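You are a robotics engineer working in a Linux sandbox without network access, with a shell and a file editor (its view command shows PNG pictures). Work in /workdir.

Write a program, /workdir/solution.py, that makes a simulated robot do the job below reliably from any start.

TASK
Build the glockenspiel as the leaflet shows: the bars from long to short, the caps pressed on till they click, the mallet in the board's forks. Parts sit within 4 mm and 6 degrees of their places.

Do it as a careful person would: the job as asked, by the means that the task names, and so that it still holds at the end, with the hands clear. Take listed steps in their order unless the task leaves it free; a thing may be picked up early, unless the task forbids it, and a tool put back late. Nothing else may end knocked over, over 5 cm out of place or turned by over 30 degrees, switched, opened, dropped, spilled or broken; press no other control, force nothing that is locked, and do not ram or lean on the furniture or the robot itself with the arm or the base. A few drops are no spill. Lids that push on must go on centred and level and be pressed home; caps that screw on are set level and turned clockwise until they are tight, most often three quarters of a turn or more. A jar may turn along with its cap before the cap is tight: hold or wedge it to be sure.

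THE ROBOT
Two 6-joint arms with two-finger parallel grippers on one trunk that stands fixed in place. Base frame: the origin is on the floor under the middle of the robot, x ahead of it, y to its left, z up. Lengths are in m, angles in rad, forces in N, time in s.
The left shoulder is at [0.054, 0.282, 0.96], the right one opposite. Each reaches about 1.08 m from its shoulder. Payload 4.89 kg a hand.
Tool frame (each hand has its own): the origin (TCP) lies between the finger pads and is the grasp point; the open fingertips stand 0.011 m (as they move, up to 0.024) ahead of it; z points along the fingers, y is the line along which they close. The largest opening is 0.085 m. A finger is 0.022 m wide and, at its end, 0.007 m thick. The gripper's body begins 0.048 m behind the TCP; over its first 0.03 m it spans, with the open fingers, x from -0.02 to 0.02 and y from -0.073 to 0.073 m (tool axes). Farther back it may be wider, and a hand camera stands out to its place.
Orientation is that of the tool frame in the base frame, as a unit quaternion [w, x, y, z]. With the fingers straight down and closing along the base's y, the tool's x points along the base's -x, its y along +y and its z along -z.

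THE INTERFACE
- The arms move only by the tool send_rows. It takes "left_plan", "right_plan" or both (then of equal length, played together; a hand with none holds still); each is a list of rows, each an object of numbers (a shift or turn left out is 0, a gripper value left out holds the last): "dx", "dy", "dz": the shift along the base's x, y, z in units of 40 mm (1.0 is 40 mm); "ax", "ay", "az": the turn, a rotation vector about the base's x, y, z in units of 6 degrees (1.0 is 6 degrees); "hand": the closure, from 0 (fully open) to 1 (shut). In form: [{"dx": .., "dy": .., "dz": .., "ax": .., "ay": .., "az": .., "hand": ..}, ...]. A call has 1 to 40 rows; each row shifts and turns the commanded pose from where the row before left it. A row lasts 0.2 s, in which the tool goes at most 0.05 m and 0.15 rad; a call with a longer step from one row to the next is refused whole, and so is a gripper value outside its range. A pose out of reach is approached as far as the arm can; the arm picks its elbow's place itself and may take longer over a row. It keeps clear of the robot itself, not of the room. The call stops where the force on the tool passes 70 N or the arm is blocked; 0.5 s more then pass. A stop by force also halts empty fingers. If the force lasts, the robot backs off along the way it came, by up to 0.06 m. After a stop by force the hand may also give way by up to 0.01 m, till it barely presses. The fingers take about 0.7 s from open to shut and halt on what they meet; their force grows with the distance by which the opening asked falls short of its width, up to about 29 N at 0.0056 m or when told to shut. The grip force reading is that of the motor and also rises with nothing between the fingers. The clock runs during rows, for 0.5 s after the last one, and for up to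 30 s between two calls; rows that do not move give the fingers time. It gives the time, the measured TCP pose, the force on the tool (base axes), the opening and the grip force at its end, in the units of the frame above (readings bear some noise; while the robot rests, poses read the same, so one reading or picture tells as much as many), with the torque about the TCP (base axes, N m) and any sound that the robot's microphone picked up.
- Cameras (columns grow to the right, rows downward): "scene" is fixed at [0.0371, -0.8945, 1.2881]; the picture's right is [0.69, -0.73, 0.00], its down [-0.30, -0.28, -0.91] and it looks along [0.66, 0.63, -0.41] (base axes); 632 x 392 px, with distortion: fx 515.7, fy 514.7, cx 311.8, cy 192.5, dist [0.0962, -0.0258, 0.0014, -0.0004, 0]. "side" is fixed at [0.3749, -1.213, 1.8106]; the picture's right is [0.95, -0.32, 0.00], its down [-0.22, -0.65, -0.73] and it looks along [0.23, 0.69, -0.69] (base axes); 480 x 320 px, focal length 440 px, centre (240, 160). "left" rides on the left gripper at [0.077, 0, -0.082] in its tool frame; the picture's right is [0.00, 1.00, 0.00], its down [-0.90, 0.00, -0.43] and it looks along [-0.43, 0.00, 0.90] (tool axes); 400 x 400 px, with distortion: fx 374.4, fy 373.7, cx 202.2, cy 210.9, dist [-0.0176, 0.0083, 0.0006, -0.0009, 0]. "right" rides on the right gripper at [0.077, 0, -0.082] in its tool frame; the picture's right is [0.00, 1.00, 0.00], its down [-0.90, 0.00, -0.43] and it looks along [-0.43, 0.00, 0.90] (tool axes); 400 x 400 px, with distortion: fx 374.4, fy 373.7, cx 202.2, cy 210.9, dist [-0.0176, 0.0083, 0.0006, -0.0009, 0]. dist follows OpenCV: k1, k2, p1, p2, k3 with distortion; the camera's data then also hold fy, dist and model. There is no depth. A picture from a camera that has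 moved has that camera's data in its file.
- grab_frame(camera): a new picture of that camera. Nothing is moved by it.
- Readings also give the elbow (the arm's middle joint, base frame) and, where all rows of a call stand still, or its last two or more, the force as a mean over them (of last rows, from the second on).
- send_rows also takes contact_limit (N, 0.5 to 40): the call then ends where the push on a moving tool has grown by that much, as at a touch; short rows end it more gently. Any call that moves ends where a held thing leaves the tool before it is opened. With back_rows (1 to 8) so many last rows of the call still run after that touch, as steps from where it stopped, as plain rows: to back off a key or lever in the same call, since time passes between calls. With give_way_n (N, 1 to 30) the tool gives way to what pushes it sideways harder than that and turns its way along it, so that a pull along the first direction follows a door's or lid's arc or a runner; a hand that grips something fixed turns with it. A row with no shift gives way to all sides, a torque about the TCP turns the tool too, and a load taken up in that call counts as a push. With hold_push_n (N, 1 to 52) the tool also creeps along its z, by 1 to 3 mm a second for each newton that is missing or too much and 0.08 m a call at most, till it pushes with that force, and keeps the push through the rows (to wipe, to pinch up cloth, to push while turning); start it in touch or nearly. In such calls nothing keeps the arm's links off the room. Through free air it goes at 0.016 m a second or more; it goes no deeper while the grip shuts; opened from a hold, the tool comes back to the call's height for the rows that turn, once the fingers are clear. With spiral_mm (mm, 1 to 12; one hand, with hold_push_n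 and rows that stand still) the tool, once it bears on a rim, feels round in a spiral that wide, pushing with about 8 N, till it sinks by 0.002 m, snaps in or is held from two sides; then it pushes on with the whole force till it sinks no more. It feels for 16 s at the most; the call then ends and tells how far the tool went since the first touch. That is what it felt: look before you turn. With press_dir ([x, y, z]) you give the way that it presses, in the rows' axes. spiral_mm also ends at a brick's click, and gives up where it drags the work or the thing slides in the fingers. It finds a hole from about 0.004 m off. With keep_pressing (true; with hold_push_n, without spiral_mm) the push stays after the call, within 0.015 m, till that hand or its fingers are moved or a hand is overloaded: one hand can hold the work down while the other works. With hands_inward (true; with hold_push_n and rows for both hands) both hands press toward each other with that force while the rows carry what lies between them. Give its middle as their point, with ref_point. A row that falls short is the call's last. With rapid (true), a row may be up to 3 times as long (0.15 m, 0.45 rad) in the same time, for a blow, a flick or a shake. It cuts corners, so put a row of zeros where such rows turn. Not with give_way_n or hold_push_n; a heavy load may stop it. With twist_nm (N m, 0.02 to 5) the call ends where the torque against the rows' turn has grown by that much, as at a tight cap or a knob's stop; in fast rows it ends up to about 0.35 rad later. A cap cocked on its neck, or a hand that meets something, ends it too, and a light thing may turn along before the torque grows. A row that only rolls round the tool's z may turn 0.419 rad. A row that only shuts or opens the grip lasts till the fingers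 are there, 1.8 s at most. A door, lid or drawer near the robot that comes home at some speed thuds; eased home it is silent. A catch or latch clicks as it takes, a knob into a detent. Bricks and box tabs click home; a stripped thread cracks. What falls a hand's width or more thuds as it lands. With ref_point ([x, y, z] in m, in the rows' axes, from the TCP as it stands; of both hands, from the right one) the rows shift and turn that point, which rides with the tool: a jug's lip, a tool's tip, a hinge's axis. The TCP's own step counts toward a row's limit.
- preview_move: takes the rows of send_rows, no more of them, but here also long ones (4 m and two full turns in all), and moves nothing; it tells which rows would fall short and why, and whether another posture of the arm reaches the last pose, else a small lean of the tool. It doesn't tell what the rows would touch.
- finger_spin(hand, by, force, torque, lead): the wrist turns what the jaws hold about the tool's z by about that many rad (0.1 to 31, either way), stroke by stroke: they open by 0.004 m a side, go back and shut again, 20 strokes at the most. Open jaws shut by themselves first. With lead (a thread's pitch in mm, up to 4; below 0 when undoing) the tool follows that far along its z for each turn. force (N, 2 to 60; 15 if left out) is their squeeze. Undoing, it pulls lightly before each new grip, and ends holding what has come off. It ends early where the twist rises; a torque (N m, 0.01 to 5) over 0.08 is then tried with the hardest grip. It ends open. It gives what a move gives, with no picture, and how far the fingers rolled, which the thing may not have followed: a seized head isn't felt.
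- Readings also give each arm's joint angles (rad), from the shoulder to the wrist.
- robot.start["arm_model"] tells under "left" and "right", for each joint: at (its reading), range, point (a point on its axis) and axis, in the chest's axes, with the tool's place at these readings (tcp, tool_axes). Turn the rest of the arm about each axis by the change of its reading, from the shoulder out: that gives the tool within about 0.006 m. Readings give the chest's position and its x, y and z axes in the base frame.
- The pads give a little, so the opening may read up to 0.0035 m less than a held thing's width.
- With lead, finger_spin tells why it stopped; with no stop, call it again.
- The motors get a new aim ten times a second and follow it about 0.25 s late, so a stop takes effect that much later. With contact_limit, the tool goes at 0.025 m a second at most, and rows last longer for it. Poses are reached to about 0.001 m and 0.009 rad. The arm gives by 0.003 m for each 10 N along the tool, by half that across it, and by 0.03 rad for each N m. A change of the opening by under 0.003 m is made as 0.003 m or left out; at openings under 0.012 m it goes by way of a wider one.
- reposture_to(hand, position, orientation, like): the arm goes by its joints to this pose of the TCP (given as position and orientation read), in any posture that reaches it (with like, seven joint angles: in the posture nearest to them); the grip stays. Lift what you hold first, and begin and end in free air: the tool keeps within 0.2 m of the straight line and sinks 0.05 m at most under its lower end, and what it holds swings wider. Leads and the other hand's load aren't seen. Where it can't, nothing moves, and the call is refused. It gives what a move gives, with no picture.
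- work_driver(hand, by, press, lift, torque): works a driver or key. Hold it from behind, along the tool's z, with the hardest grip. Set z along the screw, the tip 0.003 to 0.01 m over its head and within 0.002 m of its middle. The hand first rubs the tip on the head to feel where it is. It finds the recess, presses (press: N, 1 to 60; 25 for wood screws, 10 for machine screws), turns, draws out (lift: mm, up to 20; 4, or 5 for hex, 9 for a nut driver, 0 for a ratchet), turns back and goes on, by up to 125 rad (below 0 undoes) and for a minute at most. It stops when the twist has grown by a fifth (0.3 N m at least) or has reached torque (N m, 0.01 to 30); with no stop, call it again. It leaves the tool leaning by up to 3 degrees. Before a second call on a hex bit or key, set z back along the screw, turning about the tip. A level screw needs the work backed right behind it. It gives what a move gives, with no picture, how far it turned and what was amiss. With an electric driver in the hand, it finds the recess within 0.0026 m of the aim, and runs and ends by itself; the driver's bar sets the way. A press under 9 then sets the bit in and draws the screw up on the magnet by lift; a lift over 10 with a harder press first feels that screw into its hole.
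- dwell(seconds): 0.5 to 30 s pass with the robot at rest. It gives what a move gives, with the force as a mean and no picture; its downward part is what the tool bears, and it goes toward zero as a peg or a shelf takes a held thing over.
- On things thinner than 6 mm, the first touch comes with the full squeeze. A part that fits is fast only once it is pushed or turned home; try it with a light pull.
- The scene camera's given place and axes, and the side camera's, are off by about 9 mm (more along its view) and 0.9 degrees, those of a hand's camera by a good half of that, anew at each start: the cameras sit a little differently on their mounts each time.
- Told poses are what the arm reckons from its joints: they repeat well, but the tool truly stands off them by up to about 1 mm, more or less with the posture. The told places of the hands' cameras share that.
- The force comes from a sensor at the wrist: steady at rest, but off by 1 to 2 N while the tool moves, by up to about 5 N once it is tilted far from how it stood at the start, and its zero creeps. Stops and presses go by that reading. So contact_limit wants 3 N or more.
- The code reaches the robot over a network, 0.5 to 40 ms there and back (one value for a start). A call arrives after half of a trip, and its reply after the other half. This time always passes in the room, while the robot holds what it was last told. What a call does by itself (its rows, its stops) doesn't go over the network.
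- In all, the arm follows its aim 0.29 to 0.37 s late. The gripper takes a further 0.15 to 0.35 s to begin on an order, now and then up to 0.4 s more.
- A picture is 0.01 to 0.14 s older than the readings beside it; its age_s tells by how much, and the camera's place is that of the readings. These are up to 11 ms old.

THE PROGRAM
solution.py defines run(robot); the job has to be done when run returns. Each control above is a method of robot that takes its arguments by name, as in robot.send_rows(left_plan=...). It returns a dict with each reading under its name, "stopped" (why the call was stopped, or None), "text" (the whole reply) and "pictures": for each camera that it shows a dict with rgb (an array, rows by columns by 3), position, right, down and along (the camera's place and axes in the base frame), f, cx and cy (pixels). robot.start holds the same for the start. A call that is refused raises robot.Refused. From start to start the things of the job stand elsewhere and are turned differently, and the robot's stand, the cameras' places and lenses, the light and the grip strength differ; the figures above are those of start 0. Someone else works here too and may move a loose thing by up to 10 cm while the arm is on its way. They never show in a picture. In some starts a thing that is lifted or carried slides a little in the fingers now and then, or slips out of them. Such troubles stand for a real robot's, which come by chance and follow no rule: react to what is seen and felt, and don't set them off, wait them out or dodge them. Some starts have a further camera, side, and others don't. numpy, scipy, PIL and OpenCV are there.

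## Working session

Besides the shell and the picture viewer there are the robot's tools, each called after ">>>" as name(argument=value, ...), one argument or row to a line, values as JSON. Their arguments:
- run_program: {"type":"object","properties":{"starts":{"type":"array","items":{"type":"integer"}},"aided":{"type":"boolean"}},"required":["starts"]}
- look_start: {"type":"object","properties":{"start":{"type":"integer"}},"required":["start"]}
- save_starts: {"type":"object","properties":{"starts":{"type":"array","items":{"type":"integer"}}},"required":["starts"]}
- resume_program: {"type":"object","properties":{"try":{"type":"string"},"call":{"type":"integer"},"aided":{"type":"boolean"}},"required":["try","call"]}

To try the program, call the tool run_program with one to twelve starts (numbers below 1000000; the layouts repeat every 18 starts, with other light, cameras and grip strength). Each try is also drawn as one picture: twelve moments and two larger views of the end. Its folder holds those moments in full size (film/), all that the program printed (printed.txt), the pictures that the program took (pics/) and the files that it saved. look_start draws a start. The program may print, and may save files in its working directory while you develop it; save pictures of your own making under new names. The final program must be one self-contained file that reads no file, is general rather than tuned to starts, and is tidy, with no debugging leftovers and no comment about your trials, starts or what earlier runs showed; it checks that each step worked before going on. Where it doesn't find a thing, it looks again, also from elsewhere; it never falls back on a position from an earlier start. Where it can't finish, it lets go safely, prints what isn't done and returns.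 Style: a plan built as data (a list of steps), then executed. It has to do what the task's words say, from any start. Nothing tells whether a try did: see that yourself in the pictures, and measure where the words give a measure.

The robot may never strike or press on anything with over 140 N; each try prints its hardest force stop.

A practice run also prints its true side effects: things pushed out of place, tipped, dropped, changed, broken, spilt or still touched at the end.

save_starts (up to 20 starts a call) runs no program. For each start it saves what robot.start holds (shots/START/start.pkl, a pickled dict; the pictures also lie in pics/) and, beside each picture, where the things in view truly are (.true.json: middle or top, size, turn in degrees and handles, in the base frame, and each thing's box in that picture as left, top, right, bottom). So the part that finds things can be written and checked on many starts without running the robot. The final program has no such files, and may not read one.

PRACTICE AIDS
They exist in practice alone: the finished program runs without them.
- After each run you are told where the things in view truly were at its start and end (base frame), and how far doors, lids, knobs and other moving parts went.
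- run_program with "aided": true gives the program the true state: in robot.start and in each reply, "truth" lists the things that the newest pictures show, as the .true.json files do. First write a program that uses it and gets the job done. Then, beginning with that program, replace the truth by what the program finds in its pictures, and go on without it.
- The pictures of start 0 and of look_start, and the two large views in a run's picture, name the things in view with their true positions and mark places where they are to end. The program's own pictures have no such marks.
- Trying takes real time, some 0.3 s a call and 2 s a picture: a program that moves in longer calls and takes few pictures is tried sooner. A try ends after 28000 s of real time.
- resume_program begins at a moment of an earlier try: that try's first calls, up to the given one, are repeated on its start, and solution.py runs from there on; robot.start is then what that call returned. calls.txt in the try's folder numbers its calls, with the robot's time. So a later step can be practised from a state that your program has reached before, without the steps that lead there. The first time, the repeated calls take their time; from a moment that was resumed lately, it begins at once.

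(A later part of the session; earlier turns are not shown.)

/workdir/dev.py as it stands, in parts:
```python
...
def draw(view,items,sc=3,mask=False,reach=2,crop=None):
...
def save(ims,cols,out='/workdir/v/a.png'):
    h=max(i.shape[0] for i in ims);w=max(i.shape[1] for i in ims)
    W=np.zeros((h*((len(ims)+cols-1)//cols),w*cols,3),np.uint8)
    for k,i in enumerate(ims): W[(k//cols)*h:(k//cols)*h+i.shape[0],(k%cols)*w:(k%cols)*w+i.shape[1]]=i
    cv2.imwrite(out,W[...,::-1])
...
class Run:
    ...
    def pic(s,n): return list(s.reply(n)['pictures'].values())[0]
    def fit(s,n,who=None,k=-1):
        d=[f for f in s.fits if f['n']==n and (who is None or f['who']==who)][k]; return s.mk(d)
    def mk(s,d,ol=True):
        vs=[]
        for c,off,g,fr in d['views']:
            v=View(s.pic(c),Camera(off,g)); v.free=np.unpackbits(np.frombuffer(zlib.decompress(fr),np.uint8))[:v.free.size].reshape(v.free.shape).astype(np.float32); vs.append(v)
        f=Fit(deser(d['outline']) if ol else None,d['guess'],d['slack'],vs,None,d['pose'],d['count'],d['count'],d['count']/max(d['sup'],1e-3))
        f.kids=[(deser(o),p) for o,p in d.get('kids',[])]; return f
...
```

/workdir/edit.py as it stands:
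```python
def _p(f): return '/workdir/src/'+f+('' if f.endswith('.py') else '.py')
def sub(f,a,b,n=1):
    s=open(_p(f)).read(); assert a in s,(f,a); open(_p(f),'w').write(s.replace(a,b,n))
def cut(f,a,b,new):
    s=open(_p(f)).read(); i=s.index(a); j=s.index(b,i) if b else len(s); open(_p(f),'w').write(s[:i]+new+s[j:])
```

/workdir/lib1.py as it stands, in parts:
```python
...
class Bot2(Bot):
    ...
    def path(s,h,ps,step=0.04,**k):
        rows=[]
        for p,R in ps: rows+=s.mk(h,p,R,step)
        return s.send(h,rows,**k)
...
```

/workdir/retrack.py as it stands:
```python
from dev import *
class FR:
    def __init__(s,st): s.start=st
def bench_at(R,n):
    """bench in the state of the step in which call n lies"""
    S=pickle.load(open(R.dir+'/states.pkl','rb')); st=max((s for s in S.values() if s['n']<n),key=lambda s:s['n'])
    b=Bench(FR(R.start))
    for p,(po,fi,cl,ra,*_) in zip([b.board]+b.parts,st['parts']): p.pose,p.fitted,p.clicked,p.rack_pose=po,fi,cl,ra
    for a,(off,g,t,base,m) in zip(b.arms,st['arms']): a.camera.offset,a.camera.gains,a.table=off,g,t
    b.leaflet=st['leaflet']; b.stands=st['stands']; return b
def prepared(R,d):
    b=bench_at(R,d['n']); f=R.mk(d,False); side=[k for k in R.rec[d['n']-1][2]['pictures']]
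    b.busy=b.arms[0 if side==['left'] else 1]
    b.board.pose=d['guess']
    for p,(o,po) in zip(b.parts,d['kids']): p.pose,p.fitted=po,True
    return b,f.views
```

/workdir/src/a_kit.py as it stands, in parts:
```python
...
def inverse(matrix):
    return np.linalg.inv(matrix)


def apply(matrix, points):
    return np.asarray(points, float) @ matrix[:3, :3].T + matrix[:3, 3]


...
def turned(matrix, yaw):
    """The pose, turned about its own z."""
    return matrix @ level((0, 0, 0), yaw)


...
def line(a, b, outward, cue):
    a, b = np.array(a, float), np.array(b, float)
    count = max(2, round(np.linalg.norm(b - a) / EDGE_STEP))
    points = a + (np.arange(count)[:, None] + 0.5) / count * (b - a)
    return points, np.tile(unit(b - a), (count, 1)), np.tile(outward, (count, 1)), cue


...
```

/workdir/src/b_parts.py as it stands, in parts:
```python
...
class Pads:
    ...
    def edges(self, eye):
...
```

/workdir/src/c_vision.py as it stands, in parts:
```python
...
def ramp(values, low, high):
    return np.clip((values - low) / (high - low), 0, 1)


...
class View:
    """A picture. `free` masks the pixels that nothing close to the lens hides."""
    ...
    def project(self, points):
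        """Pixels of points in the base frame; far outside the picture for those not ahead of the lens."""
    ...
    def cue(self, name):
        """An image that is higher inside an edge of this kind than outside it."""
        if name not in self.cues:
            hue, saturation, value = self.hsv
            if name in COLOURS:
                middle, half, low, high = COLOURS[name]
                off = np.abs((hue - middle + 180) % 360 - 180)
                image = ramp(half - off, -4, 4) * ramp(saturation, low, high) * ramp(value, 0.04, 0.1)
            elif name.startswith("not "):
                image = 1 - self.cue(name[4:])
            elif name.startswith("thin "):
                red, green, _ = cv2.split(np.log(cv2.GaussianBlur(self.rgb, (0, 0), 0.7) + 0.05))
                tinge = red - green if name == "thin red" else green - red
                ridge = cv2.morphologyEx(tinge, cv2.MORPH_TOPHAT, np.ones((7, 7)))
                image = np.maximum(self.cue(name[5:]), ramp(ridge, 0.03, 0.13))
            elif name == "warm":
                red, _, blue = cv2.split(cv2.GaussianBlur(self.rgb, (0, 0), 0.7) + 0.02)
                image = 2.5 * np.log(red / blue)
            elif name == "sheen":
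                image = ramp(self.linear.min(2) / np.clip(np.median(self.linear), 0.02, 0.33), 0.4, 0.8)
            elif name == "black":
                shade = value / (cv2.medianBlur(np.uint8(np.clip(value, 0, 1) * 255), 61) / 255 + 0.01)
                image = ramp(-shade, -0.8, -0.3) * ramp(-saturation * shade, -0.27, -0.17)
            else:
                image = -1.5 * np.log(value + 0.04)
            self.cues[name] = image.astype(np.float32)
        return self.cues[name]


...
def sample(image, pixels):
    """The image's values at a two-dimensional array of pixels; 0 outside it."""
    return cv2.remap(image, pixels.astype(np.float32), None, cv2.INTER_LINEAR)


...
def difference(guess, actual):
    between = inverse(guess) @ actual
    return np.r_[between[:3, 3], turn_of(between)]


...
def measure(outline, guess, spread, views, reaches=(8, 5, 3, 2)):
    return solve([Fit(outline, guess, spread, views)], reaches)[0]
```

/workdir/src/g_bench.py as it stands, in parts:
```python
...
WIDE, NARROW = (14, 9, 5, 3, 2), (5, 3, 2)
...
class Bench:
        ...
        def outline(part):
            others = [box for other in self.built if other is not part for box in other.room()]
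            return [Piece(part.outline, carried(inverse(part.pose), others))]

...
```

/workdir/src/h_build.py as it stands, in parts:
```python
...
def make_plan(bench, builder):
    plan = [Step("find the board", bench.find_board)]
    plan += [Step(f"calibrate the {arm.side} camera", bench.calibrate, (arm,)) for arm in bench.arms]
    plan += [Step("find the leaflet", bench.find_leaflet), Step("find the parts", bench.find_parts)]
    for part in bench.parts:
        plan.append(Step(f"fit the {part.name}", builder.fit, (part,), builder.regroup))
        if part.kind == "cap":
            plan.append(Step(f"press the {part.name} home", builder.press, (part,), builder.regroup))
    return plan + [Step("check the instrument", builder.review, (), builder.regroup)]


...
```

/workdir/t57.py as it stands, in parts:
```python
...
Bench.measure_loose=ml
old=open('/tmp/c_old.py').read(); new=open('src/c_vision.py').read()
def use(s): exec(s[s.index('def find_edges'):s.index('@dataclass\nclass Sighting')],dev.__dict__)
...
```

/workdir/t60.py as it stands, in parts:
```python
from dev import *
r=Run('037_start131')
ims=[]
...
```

View /workdir/v/a.png

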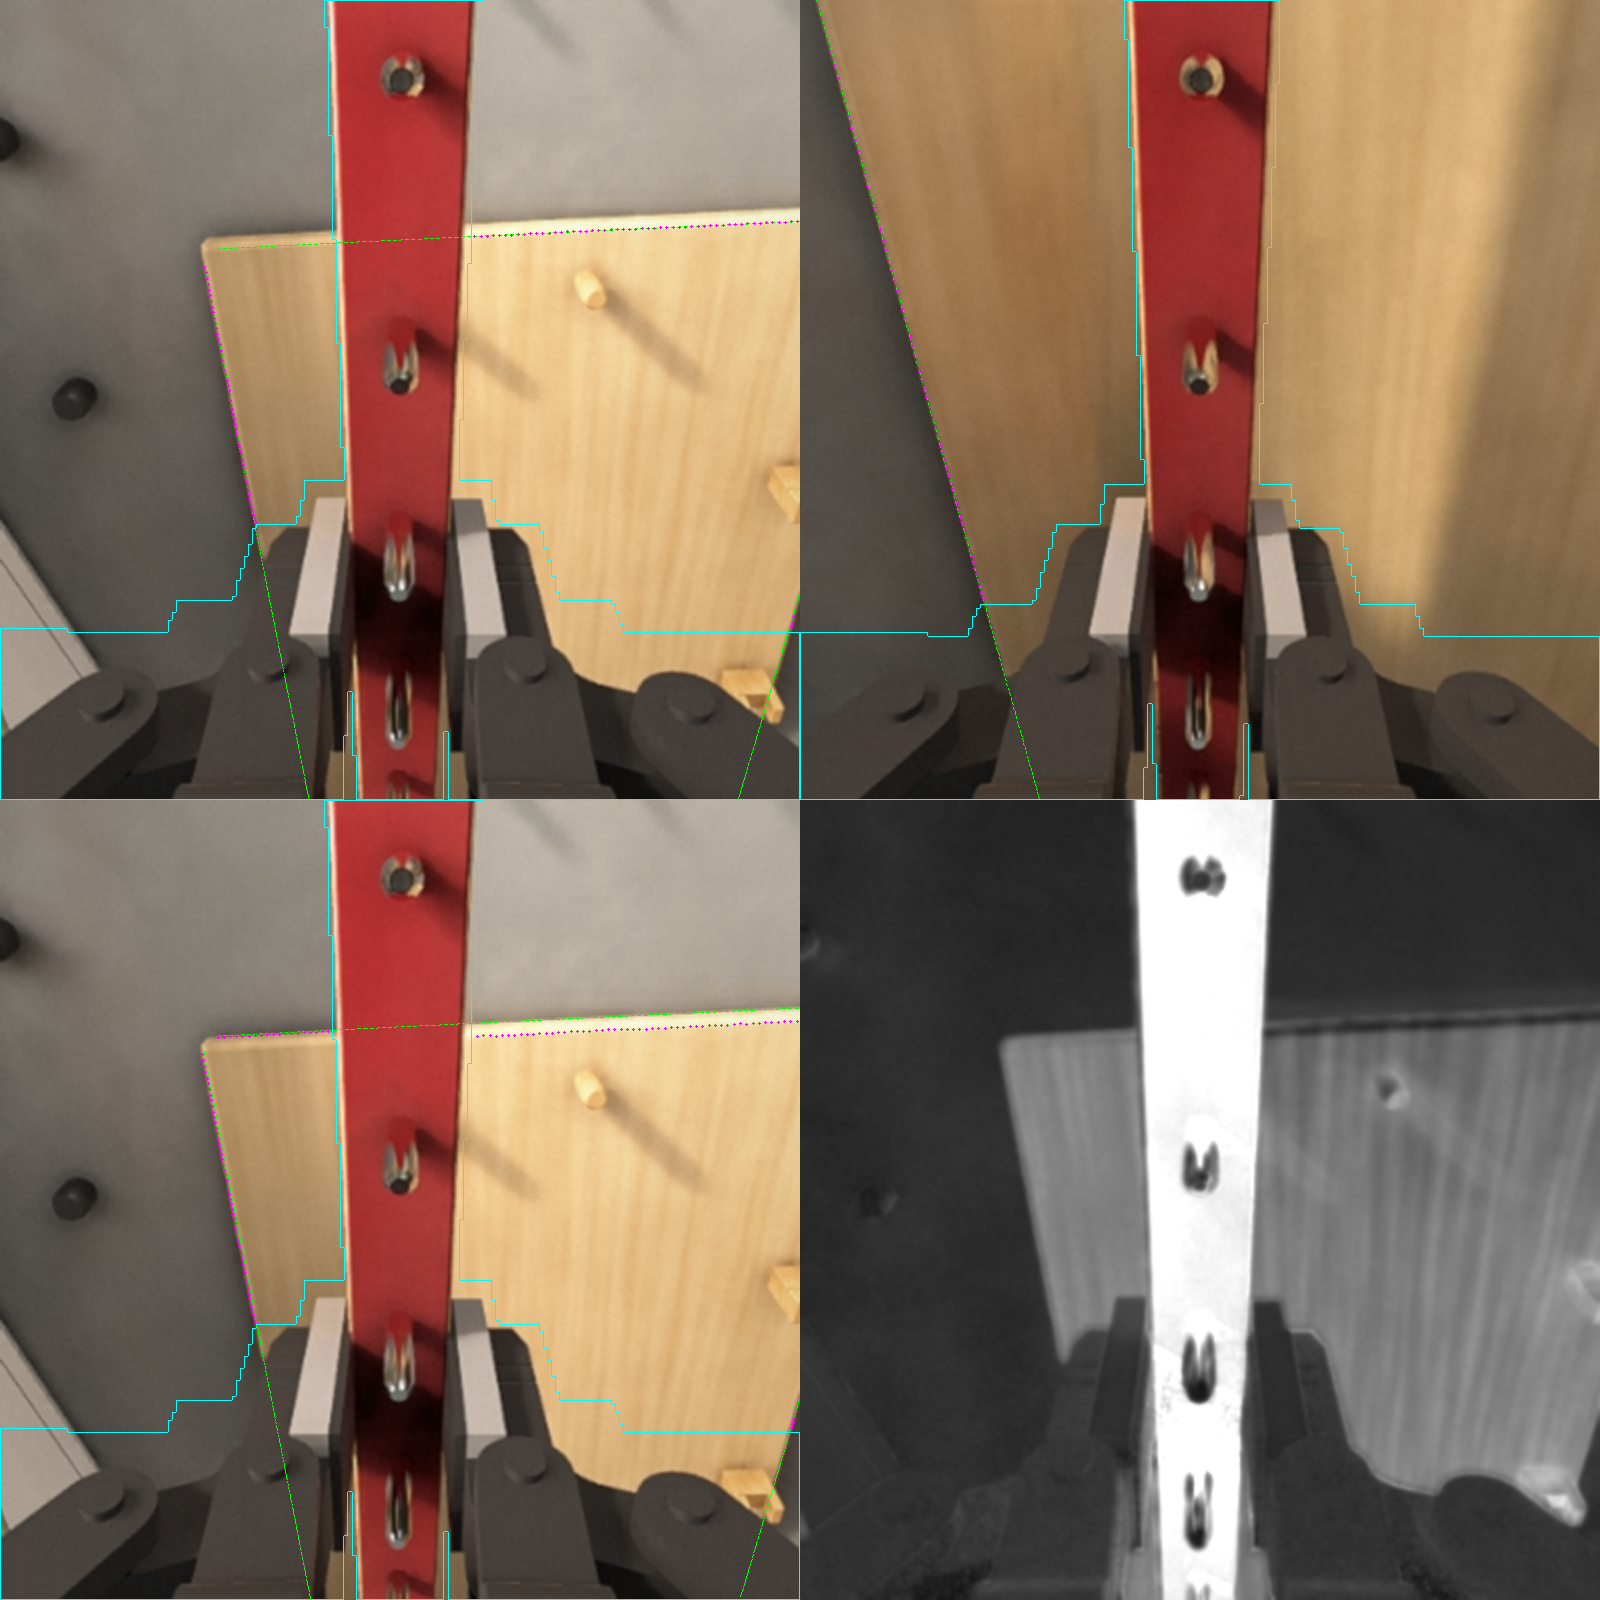

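```bash
cd /workdir && cat > t63.py <<'E'
from retrack import *
r=Run('037_start131'); p=r.pic(100)['rgb']
print(p[100:118,300].T)
print(p[112:126,140].T)
# overexposure stats of table pixels near the board in calibration views
for dn in sorted(glob.glob('runs/03[0-9]*')+glob.glob('runs/02[2-9]*')):
    try: R=Run(os.path.basename(dn))
    except Exception as e: continue
    c=[d for d in R.fits if d['who']=='calibrate']
    if not c or not R.png: continue
    ins=[];outs=[]
    for d in c[1::2]:
        f=R.mk(d)
        for v in f.views:
            for P,T,N,cue in f.outline[0].edges(apply(inverse(f.pose),v.eye)):
                for arr,k in((ins,-0.008),(outs,0.006)):
                    px=v.project(apply(f.pose,P+k*N)); ok=sample(v.free,px[None])[0]>0.99
                    arr.append(sample(np.float32(v.picture['rgb']),px[None])[0][ok])
    ins=np.vstack(ins);outs=np.vstack(outs)
    print(os.path.basename(dn)[:14],'in',np.percentile(ins[:,0],[50,95]).round(),'%.2f'%(ins[:,0]>247).mean(),'out',np.percentile(outs[:,0],[50,95,99]).round(),'%.3f'%(outs[:,0]>240).mean(),end=' ||\n')
E
python3 t63.py 2>&1 | awk 'NR<=6 || $0 ~ /2[34][0-9]\.|25[0-9]\./'
```

```text
[[179 179 179 175 166 158 153 156 189 231 244 251 249 247 248 247 244 244]
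 [166 164 164 159 151 144 138 137 168 212 230 244 248 244 238 229 218 214]
 [149 147 147 142 134 127 119 112 133 168 185 204 211 206 194 177 163 157]]
[[103 100  96  94 114 172 193 210 220 221 216 205 192 191]
 [ 97  94  90  85  98 147 160 173 182 183 179 169 157 156]
 [ 90  86  82  72  76 112 116 126 133 133 130 121 111 111]]
024_start11 in [202. 250.] 0.07 out [122. 156. 168.] 0.000 ||
024_start15 in [149. 255.] 0.21 out [ 75. 187. 198.] 0.000 ||
024_start16 in [213. 250.] 0.07 out [110. 143. 147.] 0.000 ||
024_start24 in [118. 252.] 0.08 out [ 61. 197. 208.] 0.000 ||
025_start0 in [190. 255.] 0.11 out [103. 171. 186.] 0.000 ||
025_start1 in [206. 230.] 0.00 out [121. 158. 166.] 0.000 ||
025_start3 in [169. 254.] 0.09 out [ 94. 169. 206.] 0.001 ||
025_start5 in [190. 255.] 0.11 out [ 89. 181. 197.] 0.001 ||
026_start100 in [165. 235.] 0.01 out [ 83. 143. 158.] 0.000 ||
026_start101 in [146. 237.] 0.03 out [ 76.  93. 101.] 0.000 ||
026_start102 in [240. 255.] 0.42 out [153. 224. 245.] 0.019 ||
026_start103 in [182. 244.] 0.04 out [105. 160. 170.] 0.000 ||
026_start104 in [190. 240.] 0.02 out [102. 147. 161.] 0.001 ||
026_start105 in [216. 255.] 0.28 out [116. 207. 220.] 0.000 ||
026_start106 in [183. 246.] 0.05 out [ 96. 142. 155.] 0.000 ||
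026_start107 in [222. 254.] 0.18 out [124. 168. 184.] 0.000 ||
026_start108 in [166. 241.] 0.03 out [ 90. 156. 172.] 0.000 ||
026_start109 in [176. 251.] 0.07 out [ 95. 172. 191.] 0.000 ||
026_start110 in [176. 239.] 0.03 out [ 98. 152. 167.] 0.000 ||
026_start111 in [166. 255.] 0.35 out [ 83. 193. 202.] 0.000 ||
032_start111 in [166. 255.] 0.34 out [ 83. 193. 204.] 0.000 ||
035_start115 in [192. 241.] 0.01 out [106. 141. 161.] 0.000 ||
035_start116 in [142. 242.] 0.01 out [ 79. 157. 173.] 0.000 ||
035_start120 in [194. 251.] 0.05 out [111. 158. 174.] 0.000 ||
035_start121 in [217. 255.] 0.19 out [136. 170. 182.] 0.000 ||
035_start122 in [158. 253.] 0.06 out [ 83. 187. 225.] 0.000 ||
035_start124 in [165. 239.] 0.02 out [ 78. 120. 145.] 0.000 ||
035_start125 in [201. 255.] 0.15 out [113. 163. 179.] 0.000 ||
035_start126 in [234. 255.] 0.37 out [126. 190. 203.] 0.000 ||
037_start127 in [132. 245.] 0.05 out [ 75. 165. 201.] 0.000 ||
037_start128 in [159. 252.] 0.08 out [ 71. 166. 177.] 0.000 ||
037_start129 in [202. 254.] 0.12 out [114. 157. 168.] 0.000 ||
037_start131 in [198. 254.] 0.12 out [ 87. 150. 167.] 0.000 ||
037_start132 in [230. 255.] 0.34 out [135. 194. 214.] 0.001 ||
037_start134 in [208. 248.] 0.06 out [ 98. 168. 178.] 0.000 ||
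037_start136 in [184. 254.] 0.10 out [ 98. 148. 164.] 0.000 ||
```

```bash
cd /workdir && python3 - <<'E'
from edit import *
sub('c_vision','''            elif name == "warm":
                red, _, blue = cv2.split(cv2.GaussianBlur(self.rgb, (0, 0), 0.7) + 0.02)
                image = 2.5 * np.log(red / blue)
''','''            elif name == "warm":  # wood is lighter than the table, so what is overexposed counts too
                red, _, blue = cv2.split(cv2.GaussianBlur(self.rgb, (0, 0), 0.7) + 0.02)
                image = np.maximum(2.5 * np.log(red / blue), 2 * ramp(red / self.camera.gains[0], 0.87, 0.97) - 1)
''')
E
cat > t64.py <<'E'
from retrack import *
newcue=View.cue
def oldcue(self,name):
    if name=='warm':
        if name not in self.cues:
            red, _, blue = cv2.split(cv2.GaussianBlur(self.rgb, (0, 0), 0.7) + 0.02)
            self.cues[name]=(2.5 * np.log(red / blue)).astype(np.float32)
        return self.cues[name]
    return newcue(self,name)
for pat in sys.argv[1:]:
  for dn in sorted(glob.glob('runs/%s*'%pat)):
    R=Run(os.path.basename(dn))
    cal=[d for d in R.fits if d['who']=='calibrate']
    if not cal: continue
    ref=cal[-1]['pose']; line=[]
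    for d in [d for d in R.fits if d['who']=='track' and len(d['kids'])==0 and len(d['views'])<=2][:3]+cal[1::2]:
        res=[]
        for c in (oldcue,newcue):
            View.cue=c
            f=R.mk(d); g=measure(f.outline,f.guess if d['who']=='track' else d['pose'],f.slack,f.views,WIDE)
            o=difference(ref,g.pose); 
            if abs(o[5])>2: o=difference(turned(ref,np.pi),g.pose)
            res.append((o[0]*1000,o[1]*1000,g.support))
        a,b=res
        if abs(a[0]-b[0])>0.25 or abs(a[1]-b[1])>0.25 or abs(a[2]-b[2])>0.02 or abs(b[0])>1.6 or abs(b[1])>1.6 or b[2]<0.85: line.append('%s#%d (%.1f %.1f %.2f)->(%.1f %.1f %.2f)'%(d['who'][0],d['n'],*a,*b))
    if line: print(os.path.basename(dn)[:14],'  '.join(line),flush=True)
E
(OMP_NUM_THREADS=1 python3 t64.py 024 025 026 > /tmp/a1.txt 2>&1 &); OMP_NUM_THREADS=1 python3 t64.py 035 037; sleep 20; cat /tmp/a1.txt
```

```text
035_start116 c#17 (0.9 0.5 0.95)->(1.0 0.4 0.98)
035_start120 c#17 (2.3 -0.2 0.91)->(2.2 -0.2 0.96)
035_start122 c#17 (-0.4 -0.6 0.95)->(-0.4 -0.6 0.97)
035_start125 c#17 (-1.2 1.0 0.97)->(-1.2 1.0 0.99)  c#28 (-0.0 0.0 0.90)->(-0.1 0.1 0.99)
035_start126 c#17 (-0.8 1.1 0.94)->(-0.8 0.9 0.98)  c#28 (0.0 -0.0 0.94)->(0.1 -0.1 0.98)
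037_start129 c#17 (-0.5 0.2 0.96)->(-0.5 0.2 0.99)
037_start130 c#17 (-2.3 0.1 0.89)->(-2.3 0.1 0.91)
037_start131 t#100 (-4.3 0.3 0.80)->(-0.3 0.1 0.99)  t#103 (-4.3 0.4 0.90)->(-0.3 0.3 0.99)  t#108 (-4.2 -0.3 0.84)->(-0.7 0.2 0.92)  c#17 (-0.1 0.1 0.92)->(-0.2 0.1 0.98)  c#28 (0.0 0.0 0.89)->(0.1 -0.0 0.98)
037_start132 c#17 (-0.6 0.3 0.88)->(-0.6 0.3 0.99)
037_start134 c#17 (-1.6 -0.5 0.94)->(-1.6 -0.5 0.93)
037_start136 c#17 (0.1 0.4 0.97)->(0.1 0.4 0.99)
024_start15 c#28 (-0.0 -0.0 0.90)->(0.2 -0.0 0.99)
024_start24 c#28 (0.0 0.0 0.89)->(0.2 -0.0 0.97)
025_start0 c#17 (-0.5 -0.3 0.97)->(-0.5 -0.3 1.00)
025_start3 c#17 (0.7 0.4 0.93)->(0.7 0.5 1.00)  c#28 (0.0 -0.0 0.93)->(0.1 -0.0 0.96)
025_start5 c#17 (0.9 -0.3 0.87)->(0.9 -0.3 0.99)
026_start102 t#67 (0.7 -0.0 0.98)->(2.0 0.1 0.97)  t#72 (0.8 -0.6 0.99)->(2.2 -0.6 0.99)  t#75 (0.8 -0.9 0.95)->(2.1 -0.9 0.95)  c#17 (-0.1 0.9 0.81)->(-0.1 0.8 0.94)  c#28 (-0.0 0.0 0.80)->(0.2 -0.2 0.92)
026_start104 c#17 (-2.5 -0.2 0.94)->(-2.5 -0.2 0.97)
026_start105 c#17 (-0.6 0.3 0.85)->(-0.6 0.3 1.00)  c#28 (0.0 -0.0 0.94)->(0.0 0.0 0.98)
026_start107 c#17 (0.7 0.5 0.94)->(0.7 0.5 0.99)  c#28 (0.0 -0.0 0.95)->(0.0 0.0 0.99)
026_start109 c#17 (-0.2 -0.6 0.95)->(-0.2 -0.6 0.98)
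026_start111 c#17 (-0.0 -0.3 0.97)->(-0.0 -0.3 0.99)  c#28 (-0.0 -0.0 0.87)->(-0.1 0.0 0.99)
```

```bash
cd /workdir && cat > t60.py <<'E'
from dev import *
r=Run('026_start102')
ims=[]
f=r.fit(67,'track'); v=f.views[-1]
g=measure(f.outline,f.guess,f.slack,f.views,WIDE)
ims.append(draw(v,[(f.outline,g.pose)],sc=2,mask=True))
c=v.cue('warm'); c=np.uint8(np.clip((c+0.5)/3,0,1)*255)
ims.append(cv2.resize(np.dstack([c]*3),None,fx=2,fy=2))
save(ims,2)
p=v.picture['rgb']; print(v.camera.gains)
for col in (130,300):
    rr=int(v.project(apply(g.pose,np.c_[np.full(200,-0.155),np.linspace(-.11,.11,200),np.full(200,0.007)]))[np.abs(v.project(apply(g.pose,np.c_[np.full(200,-0.155),np.linspace(-.11,.11,200),np.full(200,0.007)]))[:,0]-col).argmin(),1]); print(rr); print(p[rr-8:rr+9,col].T)
E
python3 t60.py
```

```text
[0.94648314 0.99399406 1.0688406 ]
125
[[191 185 180 183 222 230 243 248 243 242 242 241 241 240 242 243 244]
 [179 172 167 166 201 209 225 239 237 238 238 237 233 234 235 235 234]
 [163 158 150 141 161 160 179 203 210 213 209 198 188 183 182 183 183]]
115
[[208 206 204 204 206 207 205 201 201 203 202 204 202 199 198 200 199]
 [198 198 197 196 196 195 194 192 192 193 193 191 191 190 188 190 189]
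 [181 182 180 179 180 180 179 177 176 176 175 176 175 174 173 176 174]]
```

View /workdir/v/a.png

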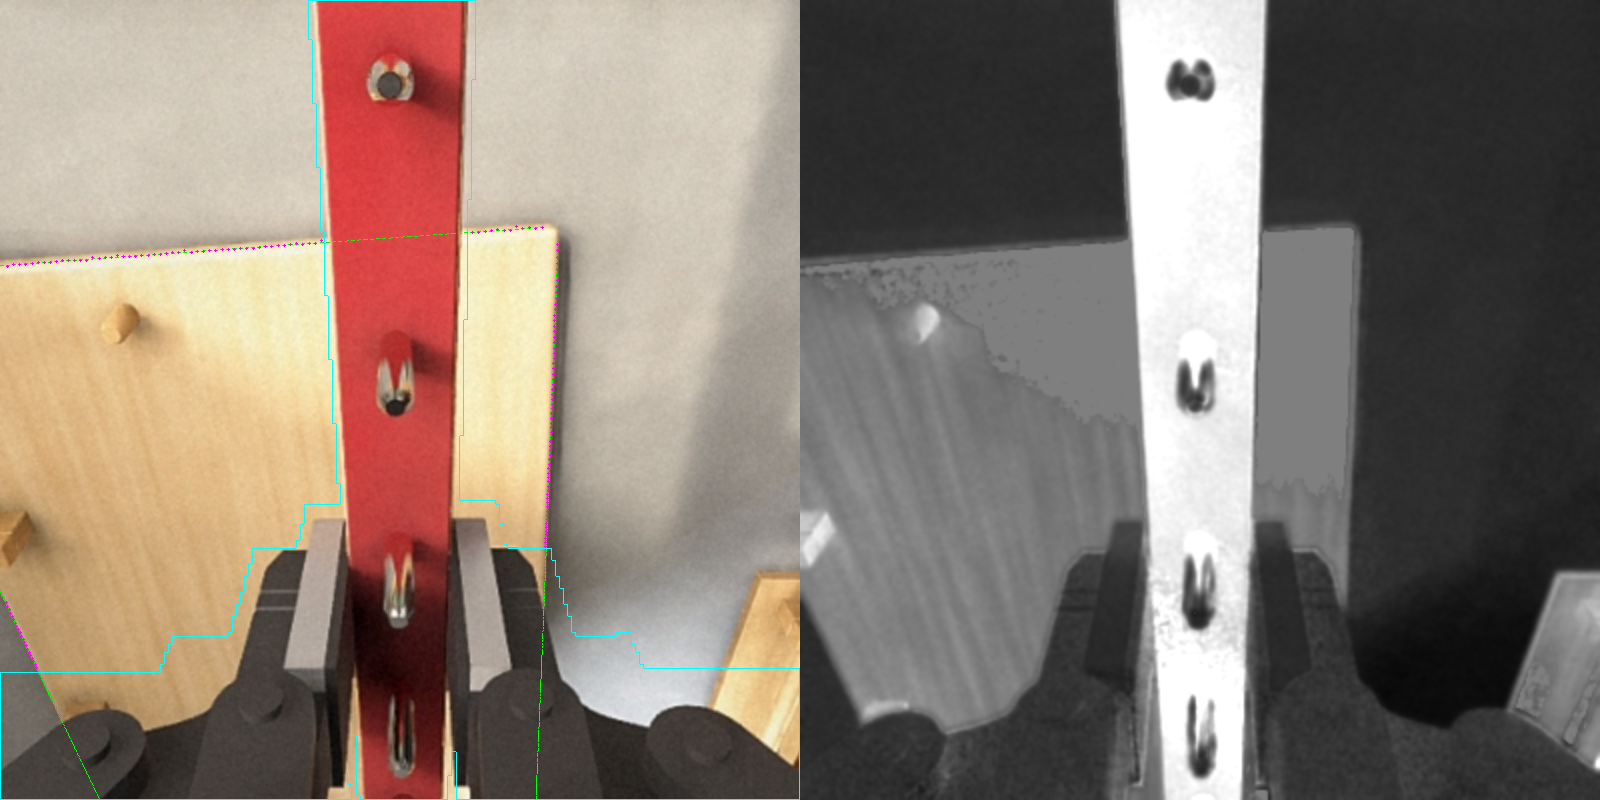

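```bash
cd /workdir && cat > t64.py <<'E'
from retrack import *
newcue=View.cue
def variant(lv,top):
    def cue(self,name):
        if name=='warm':
            if name not in self.cues:
                red, _, blue = cv2.split(cv2.GaussianBlur(self.rgb, (0, 0), 0.7) + 0.02)
                im=2.5 * np.log(red / blue)
                if lv: im=np.maximum(im,(1+lv)*ramp(red / self.camera.gains[0], 0.87, 0.97)-1)
                self.cues[name]=np.minimum(im,top).astype(np.float32)
            return self.cues[name]
        return newcue(self,name)
    return cue
V=[(0,9),(1,9),(0.6,9),(0.7,0.7),(0.55,0.8)]
tot=[]
for pat in sys.argv[1:]:
  for dn in sorted(glob.glob('runs/%s*'%pat)):
    R=Run(os.path.basename(dn))
    cal=[d for d in R.fits if d['who']=='calibrate']
    if not cal: continue
    ref=cal[-1]['pose']
    for d in [d for d in R.fits if d['who']=='track' and len(d['kids'])==0 and len(d['views'])<=2][:1]+cal[1::2]:
        res=[]
        for c in V:
            View.cue=variant(*c)
            f=R.mk(d); g=measure(f.outline,f.guess if d['who']=='track' else d['pose'],f.slack,f.views,WIDE)
            o=difference(ref,g.pose); 
            if abs(o[5])>2: o=difference(turned(ref,np.pi),g.pose)
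            res.append((o[0]*1000,o[1]*1000,g.support))
        res=np.array(res); tot.append(res)
        if np.ptp(res[:,:2],axis=0).max()>0.3 or res[2:,2].min()<0.93: print(os.path.basename(dn)[:14],d['who'][0],d['n'],' '.join('(%.1f %.1f %.2f)'%tuple(x) for x in res),flush=True)
print(np.mean(tot,0)[:,2].round(3))
E
(OMP_NUM_THREADS=1 python3 t64.py 024 025 026 > /tmp/a1.txt 2>&1 &); OMP_NUM_THREADS=1 python3 t64.py 035 037; sleep 30; cat /tmp/a1.txt
```

```text
035_start120 c 17 (2.3 -0.2 0.91) (2.2 -0.2 0.96) (2.3 -0.2 0.95) (2.5 -0.1 0.91) (2.3 -0.2 0.91)
035_start123 c 17 (0.6 -0.6 0.96) (0.6 -0.6 0.98) (0.6 -0.6 0.97) (0.5 -0.4 0.91) (0.6 -0.5 0.95)
035_start124 c 17 (0.1 -1.0 0.92) (0.1 -1.0 0.94) (0.1 -1.0 0.93) (0.2 -0.8 0.91) (0.2 -0.8 0.92)
037_start127 t 67 (0.0 -0.7 0.98) (0.0 -0.7 0.98) (0.0 -0.7 0.98) (0.1 -0.6 0.90) (0.1 -0.6 0.97)
037_start128 c 17 (-0.5 -0.7 0.97) (-0.5 -0.7 0.97) (-0.5 -0.7 0.97) (-0.4 -0.6 0.86) (-0.4 -0.6 0.92)
037_start128 c 28 (0.0 0.0 0.98) (0.1 0.0 0.99) (0.0 0.0 0.99) (0.0 0.1 0.93) (0.0 0.1 0.97)
037_start130 c 17 (-2.3 0.1 0.89) (-2.3 0.1 0.91) (-2.3 0.1 0.90) (-2.2 0.1 0.90) (-2.2 0.1 0.89)
037_start131 t 100 (-4.3 0.3 0.80) (-0.3 0.1 0.99) (-0.2 0.1 0.62) (-0.3 0.2 0.86) (-0.2 0.1 0.55)
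037_start134 t 67 (-0.8 0.1 0.98) (-0.8 0.1 0.98) (-0.8 0.1 0.98) (-0.5 0.2 0.94) (-0.6 0.2 0.96)
037_start134 c 17 (-1.6 -0.5 0.94) (-1.6 -0.5 0.93) (-1.6 -0.5 0.94) (-1.6 -0.4 0.87) (-1.6 -0.5 0.90)
037_start134 c 28 (0.0 -0.0 0.97) (0.0 -0.0 0.97) (0.0 -0.0 0.97) (-0.0 0.2 0.86) (-0.0 0.1 0.94)
037_start138 c 17 (-0.6 -0.3 0.91) (-0.6 -0.3 0.91) (-0.6 -0.3 0.91) (-0.5 -0.2 0.90) (-0.5 -0.3 0.90)
[0.97  0.982 0.977 0.965 0.968]
024_start15 c 28 (-0.0 -0.0 0.90) (0.2 -0.0 0.99) (0.0 -0.0 0.93) (0.1 0.2 0.96) (0.0 0.1 0.91)
024_start24 c 28 (0.0 0.0 0.89) (0.2 -0.0 0.97) (0.1 -0.0 0.92) (0.1 0.1 0.91) (0.0 0.1 0.91)
026_start102 t 67 (0.7 -0.0 0.98) (2.0 0.1 0.97) (0.7 -0.0 0.99) (0.7 -0.0 0.99) (0.7 -0.0 0.98)
026_start102 c 17 (-0.1 0.9 0.81) (-0.1 0.8 0.94) (-0.0 0.9 0.94) (-0.0 0.9 0.93) (-0.0 0.9 0.93)
026_start102 c 28 (-0.0 0.0 0.80) (0.2 -0.2 0.92) (0.2 -0.1 0.92) (0.2 -0.0 0.91) (0.2 -0.0 0.92)
026_start106 c 17 (-1.3 0.3 0.93) (-1.3 0.3 0.93) (-1.3 0.3 0.93) (-1.3 0.4 0.90) (-1.3 0.3 0.92)
[0.966 0.983 0.981 0.973 0.976]
```

```bash
cd /workdir && sed -i 's|if lv: im=np.maximum(im,(1+lv)\*ramp(red / self.camera.gains\[0\], 0.87, 0.97)-1)|if lv: im=np.maximum(im,(1+lv)*ramp(cv2.dilate(red,np.ones((top,top))) / self.camera.gains[0], 0.87, 0.97)-1)|; s|np.minimum(im,top).astype|im.astype|; s|^V=.*|V=[(0,1),(1,1),(0.8,1),(1,3),(0.7,3)]|' t64.py
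(OMP_NUM_THREADS=1 python3 t64.py 024 025 026 > /tmp/a1.txt 2>&1 &); OMP_NUM_THREADS=1 python3 t64.py 035 037; sleep 30; cat /tmp/a1.txt
```

```text
037_start130 c 17 (-2.3 0.1 0.89) (-2.3 0.1 0.91) (-2.3 0.1 0.91) (-2.3 0.1 0.91) (-2.3 0.1 0.91)
037_start131 t 100 (-4.3 0.3 0.80) (-0.3 0.1 0.99) (-0.3 0.1 0.98) (-0.2 0.0 0.99) (-0.2 0.0 0.99)
037_start138 c 17 (-0.6 -0.3 0.91) (-0.6 -0.3 0.91) (-0.6 -0.3 0.91) (-0.6 -0.3 0.91) (-0.6 -0.3 0.91)
[0.97  0.982 0.982 0.982 0.982]
026_start102 t 67 (0.7 -0.0 0.98) (2.0 0.1 0.97) (0.7 -0.1 0.99) (0.8 -0.1 1.00) (0.7 -0.0 1.00)
026_start102 c 28 (-0.0 0.0 0.80) (0.2 -0.2 0.92) (0.2 -0.1 0.92) (0.2 -0.2 0.92) (0.2 -0.1 0.92)
026_start106 c 17 (-1.3 0.3 0.93) (-1.3 0.3 0.93) (-1.3 0.3 0.93) (-1.3 0.3 0.93) (-1.3 0.3 0.93)
[0.966 0.983 0.983 0.984 0.983]
```

```bash
cd /workdir && python3 - <<'E'
from edit import *
sub('c_vision','''                image = np.maximum(2.5 * np.log(red / blue), 2 * ramp(red / self.camera.gains[0], 0.87, 0.97) - 1)
''','''                glare = ramp(cv2.dilate(red, np.ones((3, 3))) / self.camera.gains[0], 0.87, 0.97)
                image = np.maximum(2.5 * np.log(red / blue), 1.8 * glare - 1)
''')
E
d=$(ls -d runs/037_start137*); cat $d/printed.txt | cut -c1-100 | head -5; awk '/STEP fit the red bar /,/STEP clear/' $d/log.txt | grep -v "candidates" | cut -c1-170 | awk '!/travel/ || /left the|STOP|force/' | head -80
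```

```text
Trying to fit the red rail: it slipped out of the fingers.
Trying to fit the red bar: it slipped out of the fingers.
Trying to fit the red bar: the red bar doesn't lie in the hand as it should.
Trying to fit the red bar: the red bar doesn't lie in the hand as it should.
Trying to fit the red bar: the red bar won't go on.
STEP fit the red bar after #175
plan red bar (673.5 334.0 731.5|y178.4 t0.0) left lean 15 cant -0 x -3 open 41 turns 180 0 0.0s
  fit confirm red bar [178] (674.1 334.7 731.5|y-1.7 t0.0) d (0.64 0.74 0.20|0.00 0.00 -0.06) sup 0.99 n186
   #179 grab l n1  t319 [671.8 334.5 786.1] F [-2.1, -1.0, 0.9] w40.9   
   #180 grab l n1 {'contact_limit': 5.0} t321 [671.4 334.7 755.5] F [-2.0, -1.2, 1.5] w40.9   
   #181 grab l n1  t322 [671.4 334.7 755.6] F [-1.6, -1.4, 1.9] w24.9   
  fit see_held red bar [182] (674.4 334.7 731.7|y-1.7 t0.1) d (0.28 -0.02 0.19|0.08 0.05 0.00) sup 0.99 n153
  fit see_held red bar [182] (674.4 334.7 731.7|y-1.7 t0.1) d (0.30 -0.02 0.19|0.08 0.05 0.00) sup 0.99 n153
   #184 travel l n13  t326 [739.9 239.4 815.9] F [-1.6, -0.7, 1.2] w0.0 the held thing left the tool;   
TROUBLE #184 it slipped out of the fingers
  track 3 [201, 199, 209] (813.5 15.3 720.1|y-86.4 t0.1) d (-0.34 0.22 0.20|-0.08 -0.01 -0.06) sup 0.97
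  track 3 [201, 199, 209] (813.5 15.3 720.1|y-86.4 t0.1) d (-0.34 0.22 0.20|-0.08 -0.02 1.58) sup 0.97
  track 3 [201, 199, 209] (524.9 -3.4 720.0|y-92.9 t0.0) d (-6.34 -20.20 0.16|0.01 0.01 -4.90) sup 0.20
plan red bar (715.2 282.7 734.6|y177.6 t9.9) left lean 15 cant -0 x -3 open 41 turns 180 0 0.0s
  fit confirm red bar [212] (715.7 283.5 734.3|y-2.5 t9.9) d (0.55 0.75 -0.19|-0.00 0.04 -0.11) sup 0.97 n192
letter #212 True
   #213 grab l n1  t387 [718.2 283.9 789.3] F [-0.5, -0.3, 0.1] w41.2   
   #214 grab l n1 {'contact_limit': 5.0} t388 [716.9 283.8 758.3] F [-0.6, -0.2, 0.4] w41.2   
   #215 grab l n1  t390 [717.  283.8 758.4] F [-0.5, -0.3, 0.7] w24.9   
  fit see_held red bar [216] (716.6 283.7 733.9|y-2.5 t9.9) d (0.98 0.24 -0.31|0.01 -0.03 -0.04) sup 1.00 n158
  fit see_held red bar [216] (716.8 283.7 733.8|y-2.5 t9.9) d (1.17 0.25 -0.39|-0.01 -0.02 -0.05) sup 1.00 n158
  fit see_held red bar [219] (825.0 128.2 800.7|y3.4 t0.1) d (0.09 0.20 -0.44|-0.01 -0.04 -0.08) sup 0.99 n156
  fit see_held red bar [219] (825.0 128.2 800.7|y3.4 t0.2) d (0.13 0.20 -0.45|0.01 -0.03 -0.09) sup 1.00 n157
  track 3 [219] (813.9 15.7 719.5|y-86.5 t0.0) d (-0.35 0.47 0.22|-0.00 0.00 -0.12) sup 0.96
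   #220 settle l n2  t395 [821.5 128.4 797.1] F [-2.2, -1.5, 0.3] w24.9   
   #221 settle l n4  t397 [821.2 127.7 797.6] F [-1.8, -1.1, 0.6] w24.9   
   #222 settle l n4  t398 [820.9 127.7 797.1] F [-1.5, -1.5, 0.5] w24.9   
   #223 settle l n4  t400 [820.8 128.8 796.4] F [-1.2, -1.5, 0.6] w24.9   
   #224 settle l n4  t401 [820.8 128.3 796.9] F [-1.8, -1.4, 0.4] w24.9   
   #225 settle l n4  t403 [821.  128.3 797.5] F [-1.1, -1.2, 0.4] w24.9   
  fit see_held red bar [226] (825.2 129.3 773.0|y3.0 t0.2) d (0.33 0.37 0.19|0.00 0.12 -0.12) sup 1.00 n159
  fit see_held red bar [226] (825.3 129.3 773.0|y3.0 t0.3) d (0.51 0.37 0.15|-0.03 0.16 -0.12) sup 0.98 n156
  track 3 [219, 226] (813.8 15.7 719.6|y-86.6 t0.0) d (-0.02 -0.10 0.33|-0.01 0.00 -0.01) sup 0.97
   #227 lower l n1 {'contact_limit': 5.0} t404 [821.6 128.4 790.1] F [-1.7, -0.9, -0.2] w24.9 the force on the tool changed   
  fit see_held red bar [228] (822.3 129.2 767.3|y3.2 t3.2) d (-3.44 0.05 1.65|0.04 2.98 0.19) sup 0.64 n91
  fit see_held red bar [228] (825.3 129.0 764.9|y2.8 t5.9) d (-0.43 -0.30 -0.69|0.09 5.71 -0.30) sup 0.98 n156
  fit see_held red bar [231] (824.6 128.4 800.8|y3.3 t0.3) d (0.19 0.02 0.39|0.19 0.04 0.09) sup 0.98 n154
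  fit see_held red bar [231] (824.6 128.4 800.8|y3.3 t0.3) d (0.19 0.02 0.40|0.20 0.05 0.09) sup 0.99 n155
  track 3 [231] (814.0 15.4 719.5|y-86.6 t0.0) d (0.26 0.15 0.16|-0.01 -0.02 -0.03) sup 0.97
   #232 settle l n2  t408 [818.6 127.8 797.2] F [-2.4, -1.2, 1.3] w24.9   
   #233 settle l n4  t410 [818.8 127.6 796.7] F [-2.6, -1.7, 1.0] w24.9   
  fit see_held red bar [234] (825.0 128.1 772.2|y3.0 t0.2) d (-0.39 -0.04 -0.23|0.06 -0.01 -0.05) sup 1.00 n158
  fit see_held red bar [234] (825.0 128.1 772.2|y3.0 t0.2) d (-0.41 -0.04 -0.21|0.11 -0.01 -0.05) sup 1.00 n158
  track 3 [231, 234] (814.0 15.6 719.4|y-86.5 t0.0) d (-0.16 0.05 0.13|-0.00 -0.02 0.08) sup 0.96
   #235 lower l n1 {'contact_limit': 5.0} t411 [819.1 127.4 784.2] F [-1.8, -1.1, 5.1] w24.9   
  fit see_held red bar [236] (826.0 128.1 761.8|y3.1 t1.5) d (0.73 0.14 2.09|0.07 1.64 -0.07) sup 0.30 n38
  fit see_held red bar [236] (825.8 127.7 758.8|y3.0 t9.2) d (0.56 -0.23 -0.96|-0.06 9.33 -0.18) sup 0.97 n171
  fit see_held red bar [239] (825.7 128.8 800.7|y2.9 t0.2) d (-0.71 0.16 -0.13|-0.11 0.13 0.06) sup 0.99 n175
  fit see_held red bar [239] (825.7 128.8 800.8|y2.9 t0.2) d (-0.70 0.17 -0.11|-0.03 0.09 0.06) sup 1.00 n176
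  track 3 [239] (813.1 15.6 719.3|y-86.7 t0.0) d (-0.09 -0.90 -0.00|-0.00 -0.00 -0.15) sup 0.93
   #240 settle l n2  t415 [816.1 128.1 795.8] F [-3.6, -2.5, 1.8] w24.9   
   #241 settle l n5  t417 [816.2 127.6 796.2] F [-4.1, -2.5, 1.6] w24.9   
  fit see_held red bar [242] (826.5 128.3 772.2|y3.1 t0.4) d (0.27 -0.08 0.13|0.36 -0.19 0.05) sup 1.00 n177
  fit see_held red bar [242] (826.4 128.3 772.2|y3.1 t1.2) d (0.17 -0.06 0.13|1.18 -0.24 0.04) sup 1.00 n170
  track 3 [239, 242] (812.5 15.3 719.9|y-86.6 t0.1) d (0.30 -0.65 0.64|-0.09 0.03 0.08) sup 0.92
   #243 settle l n1  t418 [815.  128.1 797. ] F [-3.5, -2.4, 1.3] w24.9   
   #244 settle l n4  t420 [815.4 127.6 797.5] F [-3.8, -2.3, 1.5] w24.9   
  fit see_held red bar [245] (825.8 128.1 773.5|y3.1 t0.1) d (0.12 -0.02 0.09|0.12 0.08 0.03) sup 1.00 n177
  fit see_held red bar [245] (825.8 128.1 773.5|y3.1 t0.1) d (0.12 -0.02 0.09|0.12 0.08 0.03) sup 1.00 n177
  track 3 [239, 245] (812.2 15.3 720.1|y-86.6 t0.1) d (-0.01 -0.27 0.82|-0.07 0.05 -0.05) sup 0.93
   #246 lower l n1 {'contact_limit': 5.0} t421 [815.2 127.5 784.1] F [-3.8, -2.4, 4.1] w24.9 the force on the tool changed   
  fit see_held red bar [247] (824.4 127.8 761.2|y2.8 t0.3) d (-1.23 -0.13 1.09|-0.20 0.25 -0.29) sup 0.21 n34
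  fit see_held red bar [247] (825.3 128.2 759.1|y3.1 t9.3) d (-0.28 0.20 -1.11|0.29 9.32 -0.06) sup 0.96 n170
  fit see_held red bar [250] (822.3 128.7 801.6|y3.5 t0.8) d (-0.22 -0.14 0.01|-0.71 -0.09 -0.06) sup 0.97 n169
  fit see_held red bar [250] (822.2 128.7 801.6|y3.5 t0.2) d (-0.28 -0.15 0.01|0.16 -0.11 -0.07) sup 0.97 n168
  track 3 [250] (813.6 15.7 719.4|y-86.4 t0.1) d (-0.33 1.37 0.07|-0.06 0.00 0.17) sup 0.74
   #251 settle l n2  t426 [809.7 127.1 795.8] F [-4.9, -3.1, 2.0] w24.9   
   #252 settle l n4  t427 [809.4 127.2 795.6] F [-4.8, -3.4, 2.4] w24.9   
   #253 settle l n4  t429 [809.5 127.2 795.3] F [-4.9, -3.2, 2.5] w24.9   
   #254 settle l n4  t430 [809.2 127.6 795.5] F [-4.9, -2.8, 2.0] w24.9   
  fit see_held red bar [255] (823.0 128.7 772.3|y3.1 t0.9) d (0.06 0.24 -0.14|0.94 -0.05 0.00) sup 0.98 n172
  fit see_held red bar [255] (823.0 128.7 772.3|y3.1 t0.9) d (0.06 0.24 -0.14|0.95 -0.05 0.00) sup 0.98 n172
  track 3 [250, 255] (813.4 15.6 719.5|y-86.5 t0.1) d (0.04 -0.23 0.25|-0.07 -0.03 -0.08) sup 0.86
   #256 lower l n1 {'contact_limit': 5.0} t432 [810.  127.5 784.1] F [-4.0, -2.9, 2.1] w24.9 the force on the tool changed   
  fit see_held red bar [257] (824.1 128.4 761.7|y3.0 t1.3) d (0.29 -0.34 0.84|0.18 -0.70 -0.11) sup 0.25 n38
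  fit see_held red bar [257] (781.5 126.4 767.7|y3.3 t4.7) d (-42.35 0.15 6.77|0.88 4.24 -0.01) sup 0.55 n58
TROUBLE #257 the red bar doesn't lie in the hand as it should
   #260 set_down l n1 {'contact_limit': 5.0} t438 [705.8 283.9 759.5] F [-3.3, -2.5, 3.1] w24.9 the force on the tool changed   
   #261 release l n1  t439 [705.8 283.9 759.5] F [-3.8, -2.3, 2.7] w31.9   
   #262 release l n4  t440 [705.8 284.1 809.7] F [-3.3, -2.2, 1.8] w31.9   
```

```bash
cd /workdir && d=$(ls -d runs/037_start137*); grep -n "seated\|TROUBLE" $d/log.txt | head -8 | cut -c1-150; cat > t60.py <<'E'
from dev import *
r=Run('037_start137')
ims=[]
for n in (175,212,226,228,236,257):
    try:
        f=r.fit(n); v=f.views[-1]
        ims.append(draw(v,[(f.outline,f.pose)]+f.kids,sc=1.5,reach=0))
    except Exception as e: print(n,e)
save(ims,3)
E
python3 t60.py
```

```text
200:TROUBLE #106 it slipped out of the fingers
352:  seated red rail [153] (-0.16 0.12 -0.24|0.55 0.13 0.02) sup 0.94 n282
383:  seated green rail [175] (-0.67 0.61 -0.60|0.35 0.27 -0.13) sup 1.00 n228
396:TROUBLE #184 it slipped out of the fingers
586:TROUBLE #257 the red bar doesn't lie in the hand as it should
782:TROUBLE #332 the red bar doesn't lie in the hand as it should
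962:TROUBLE #407 the red bar won't go on
```

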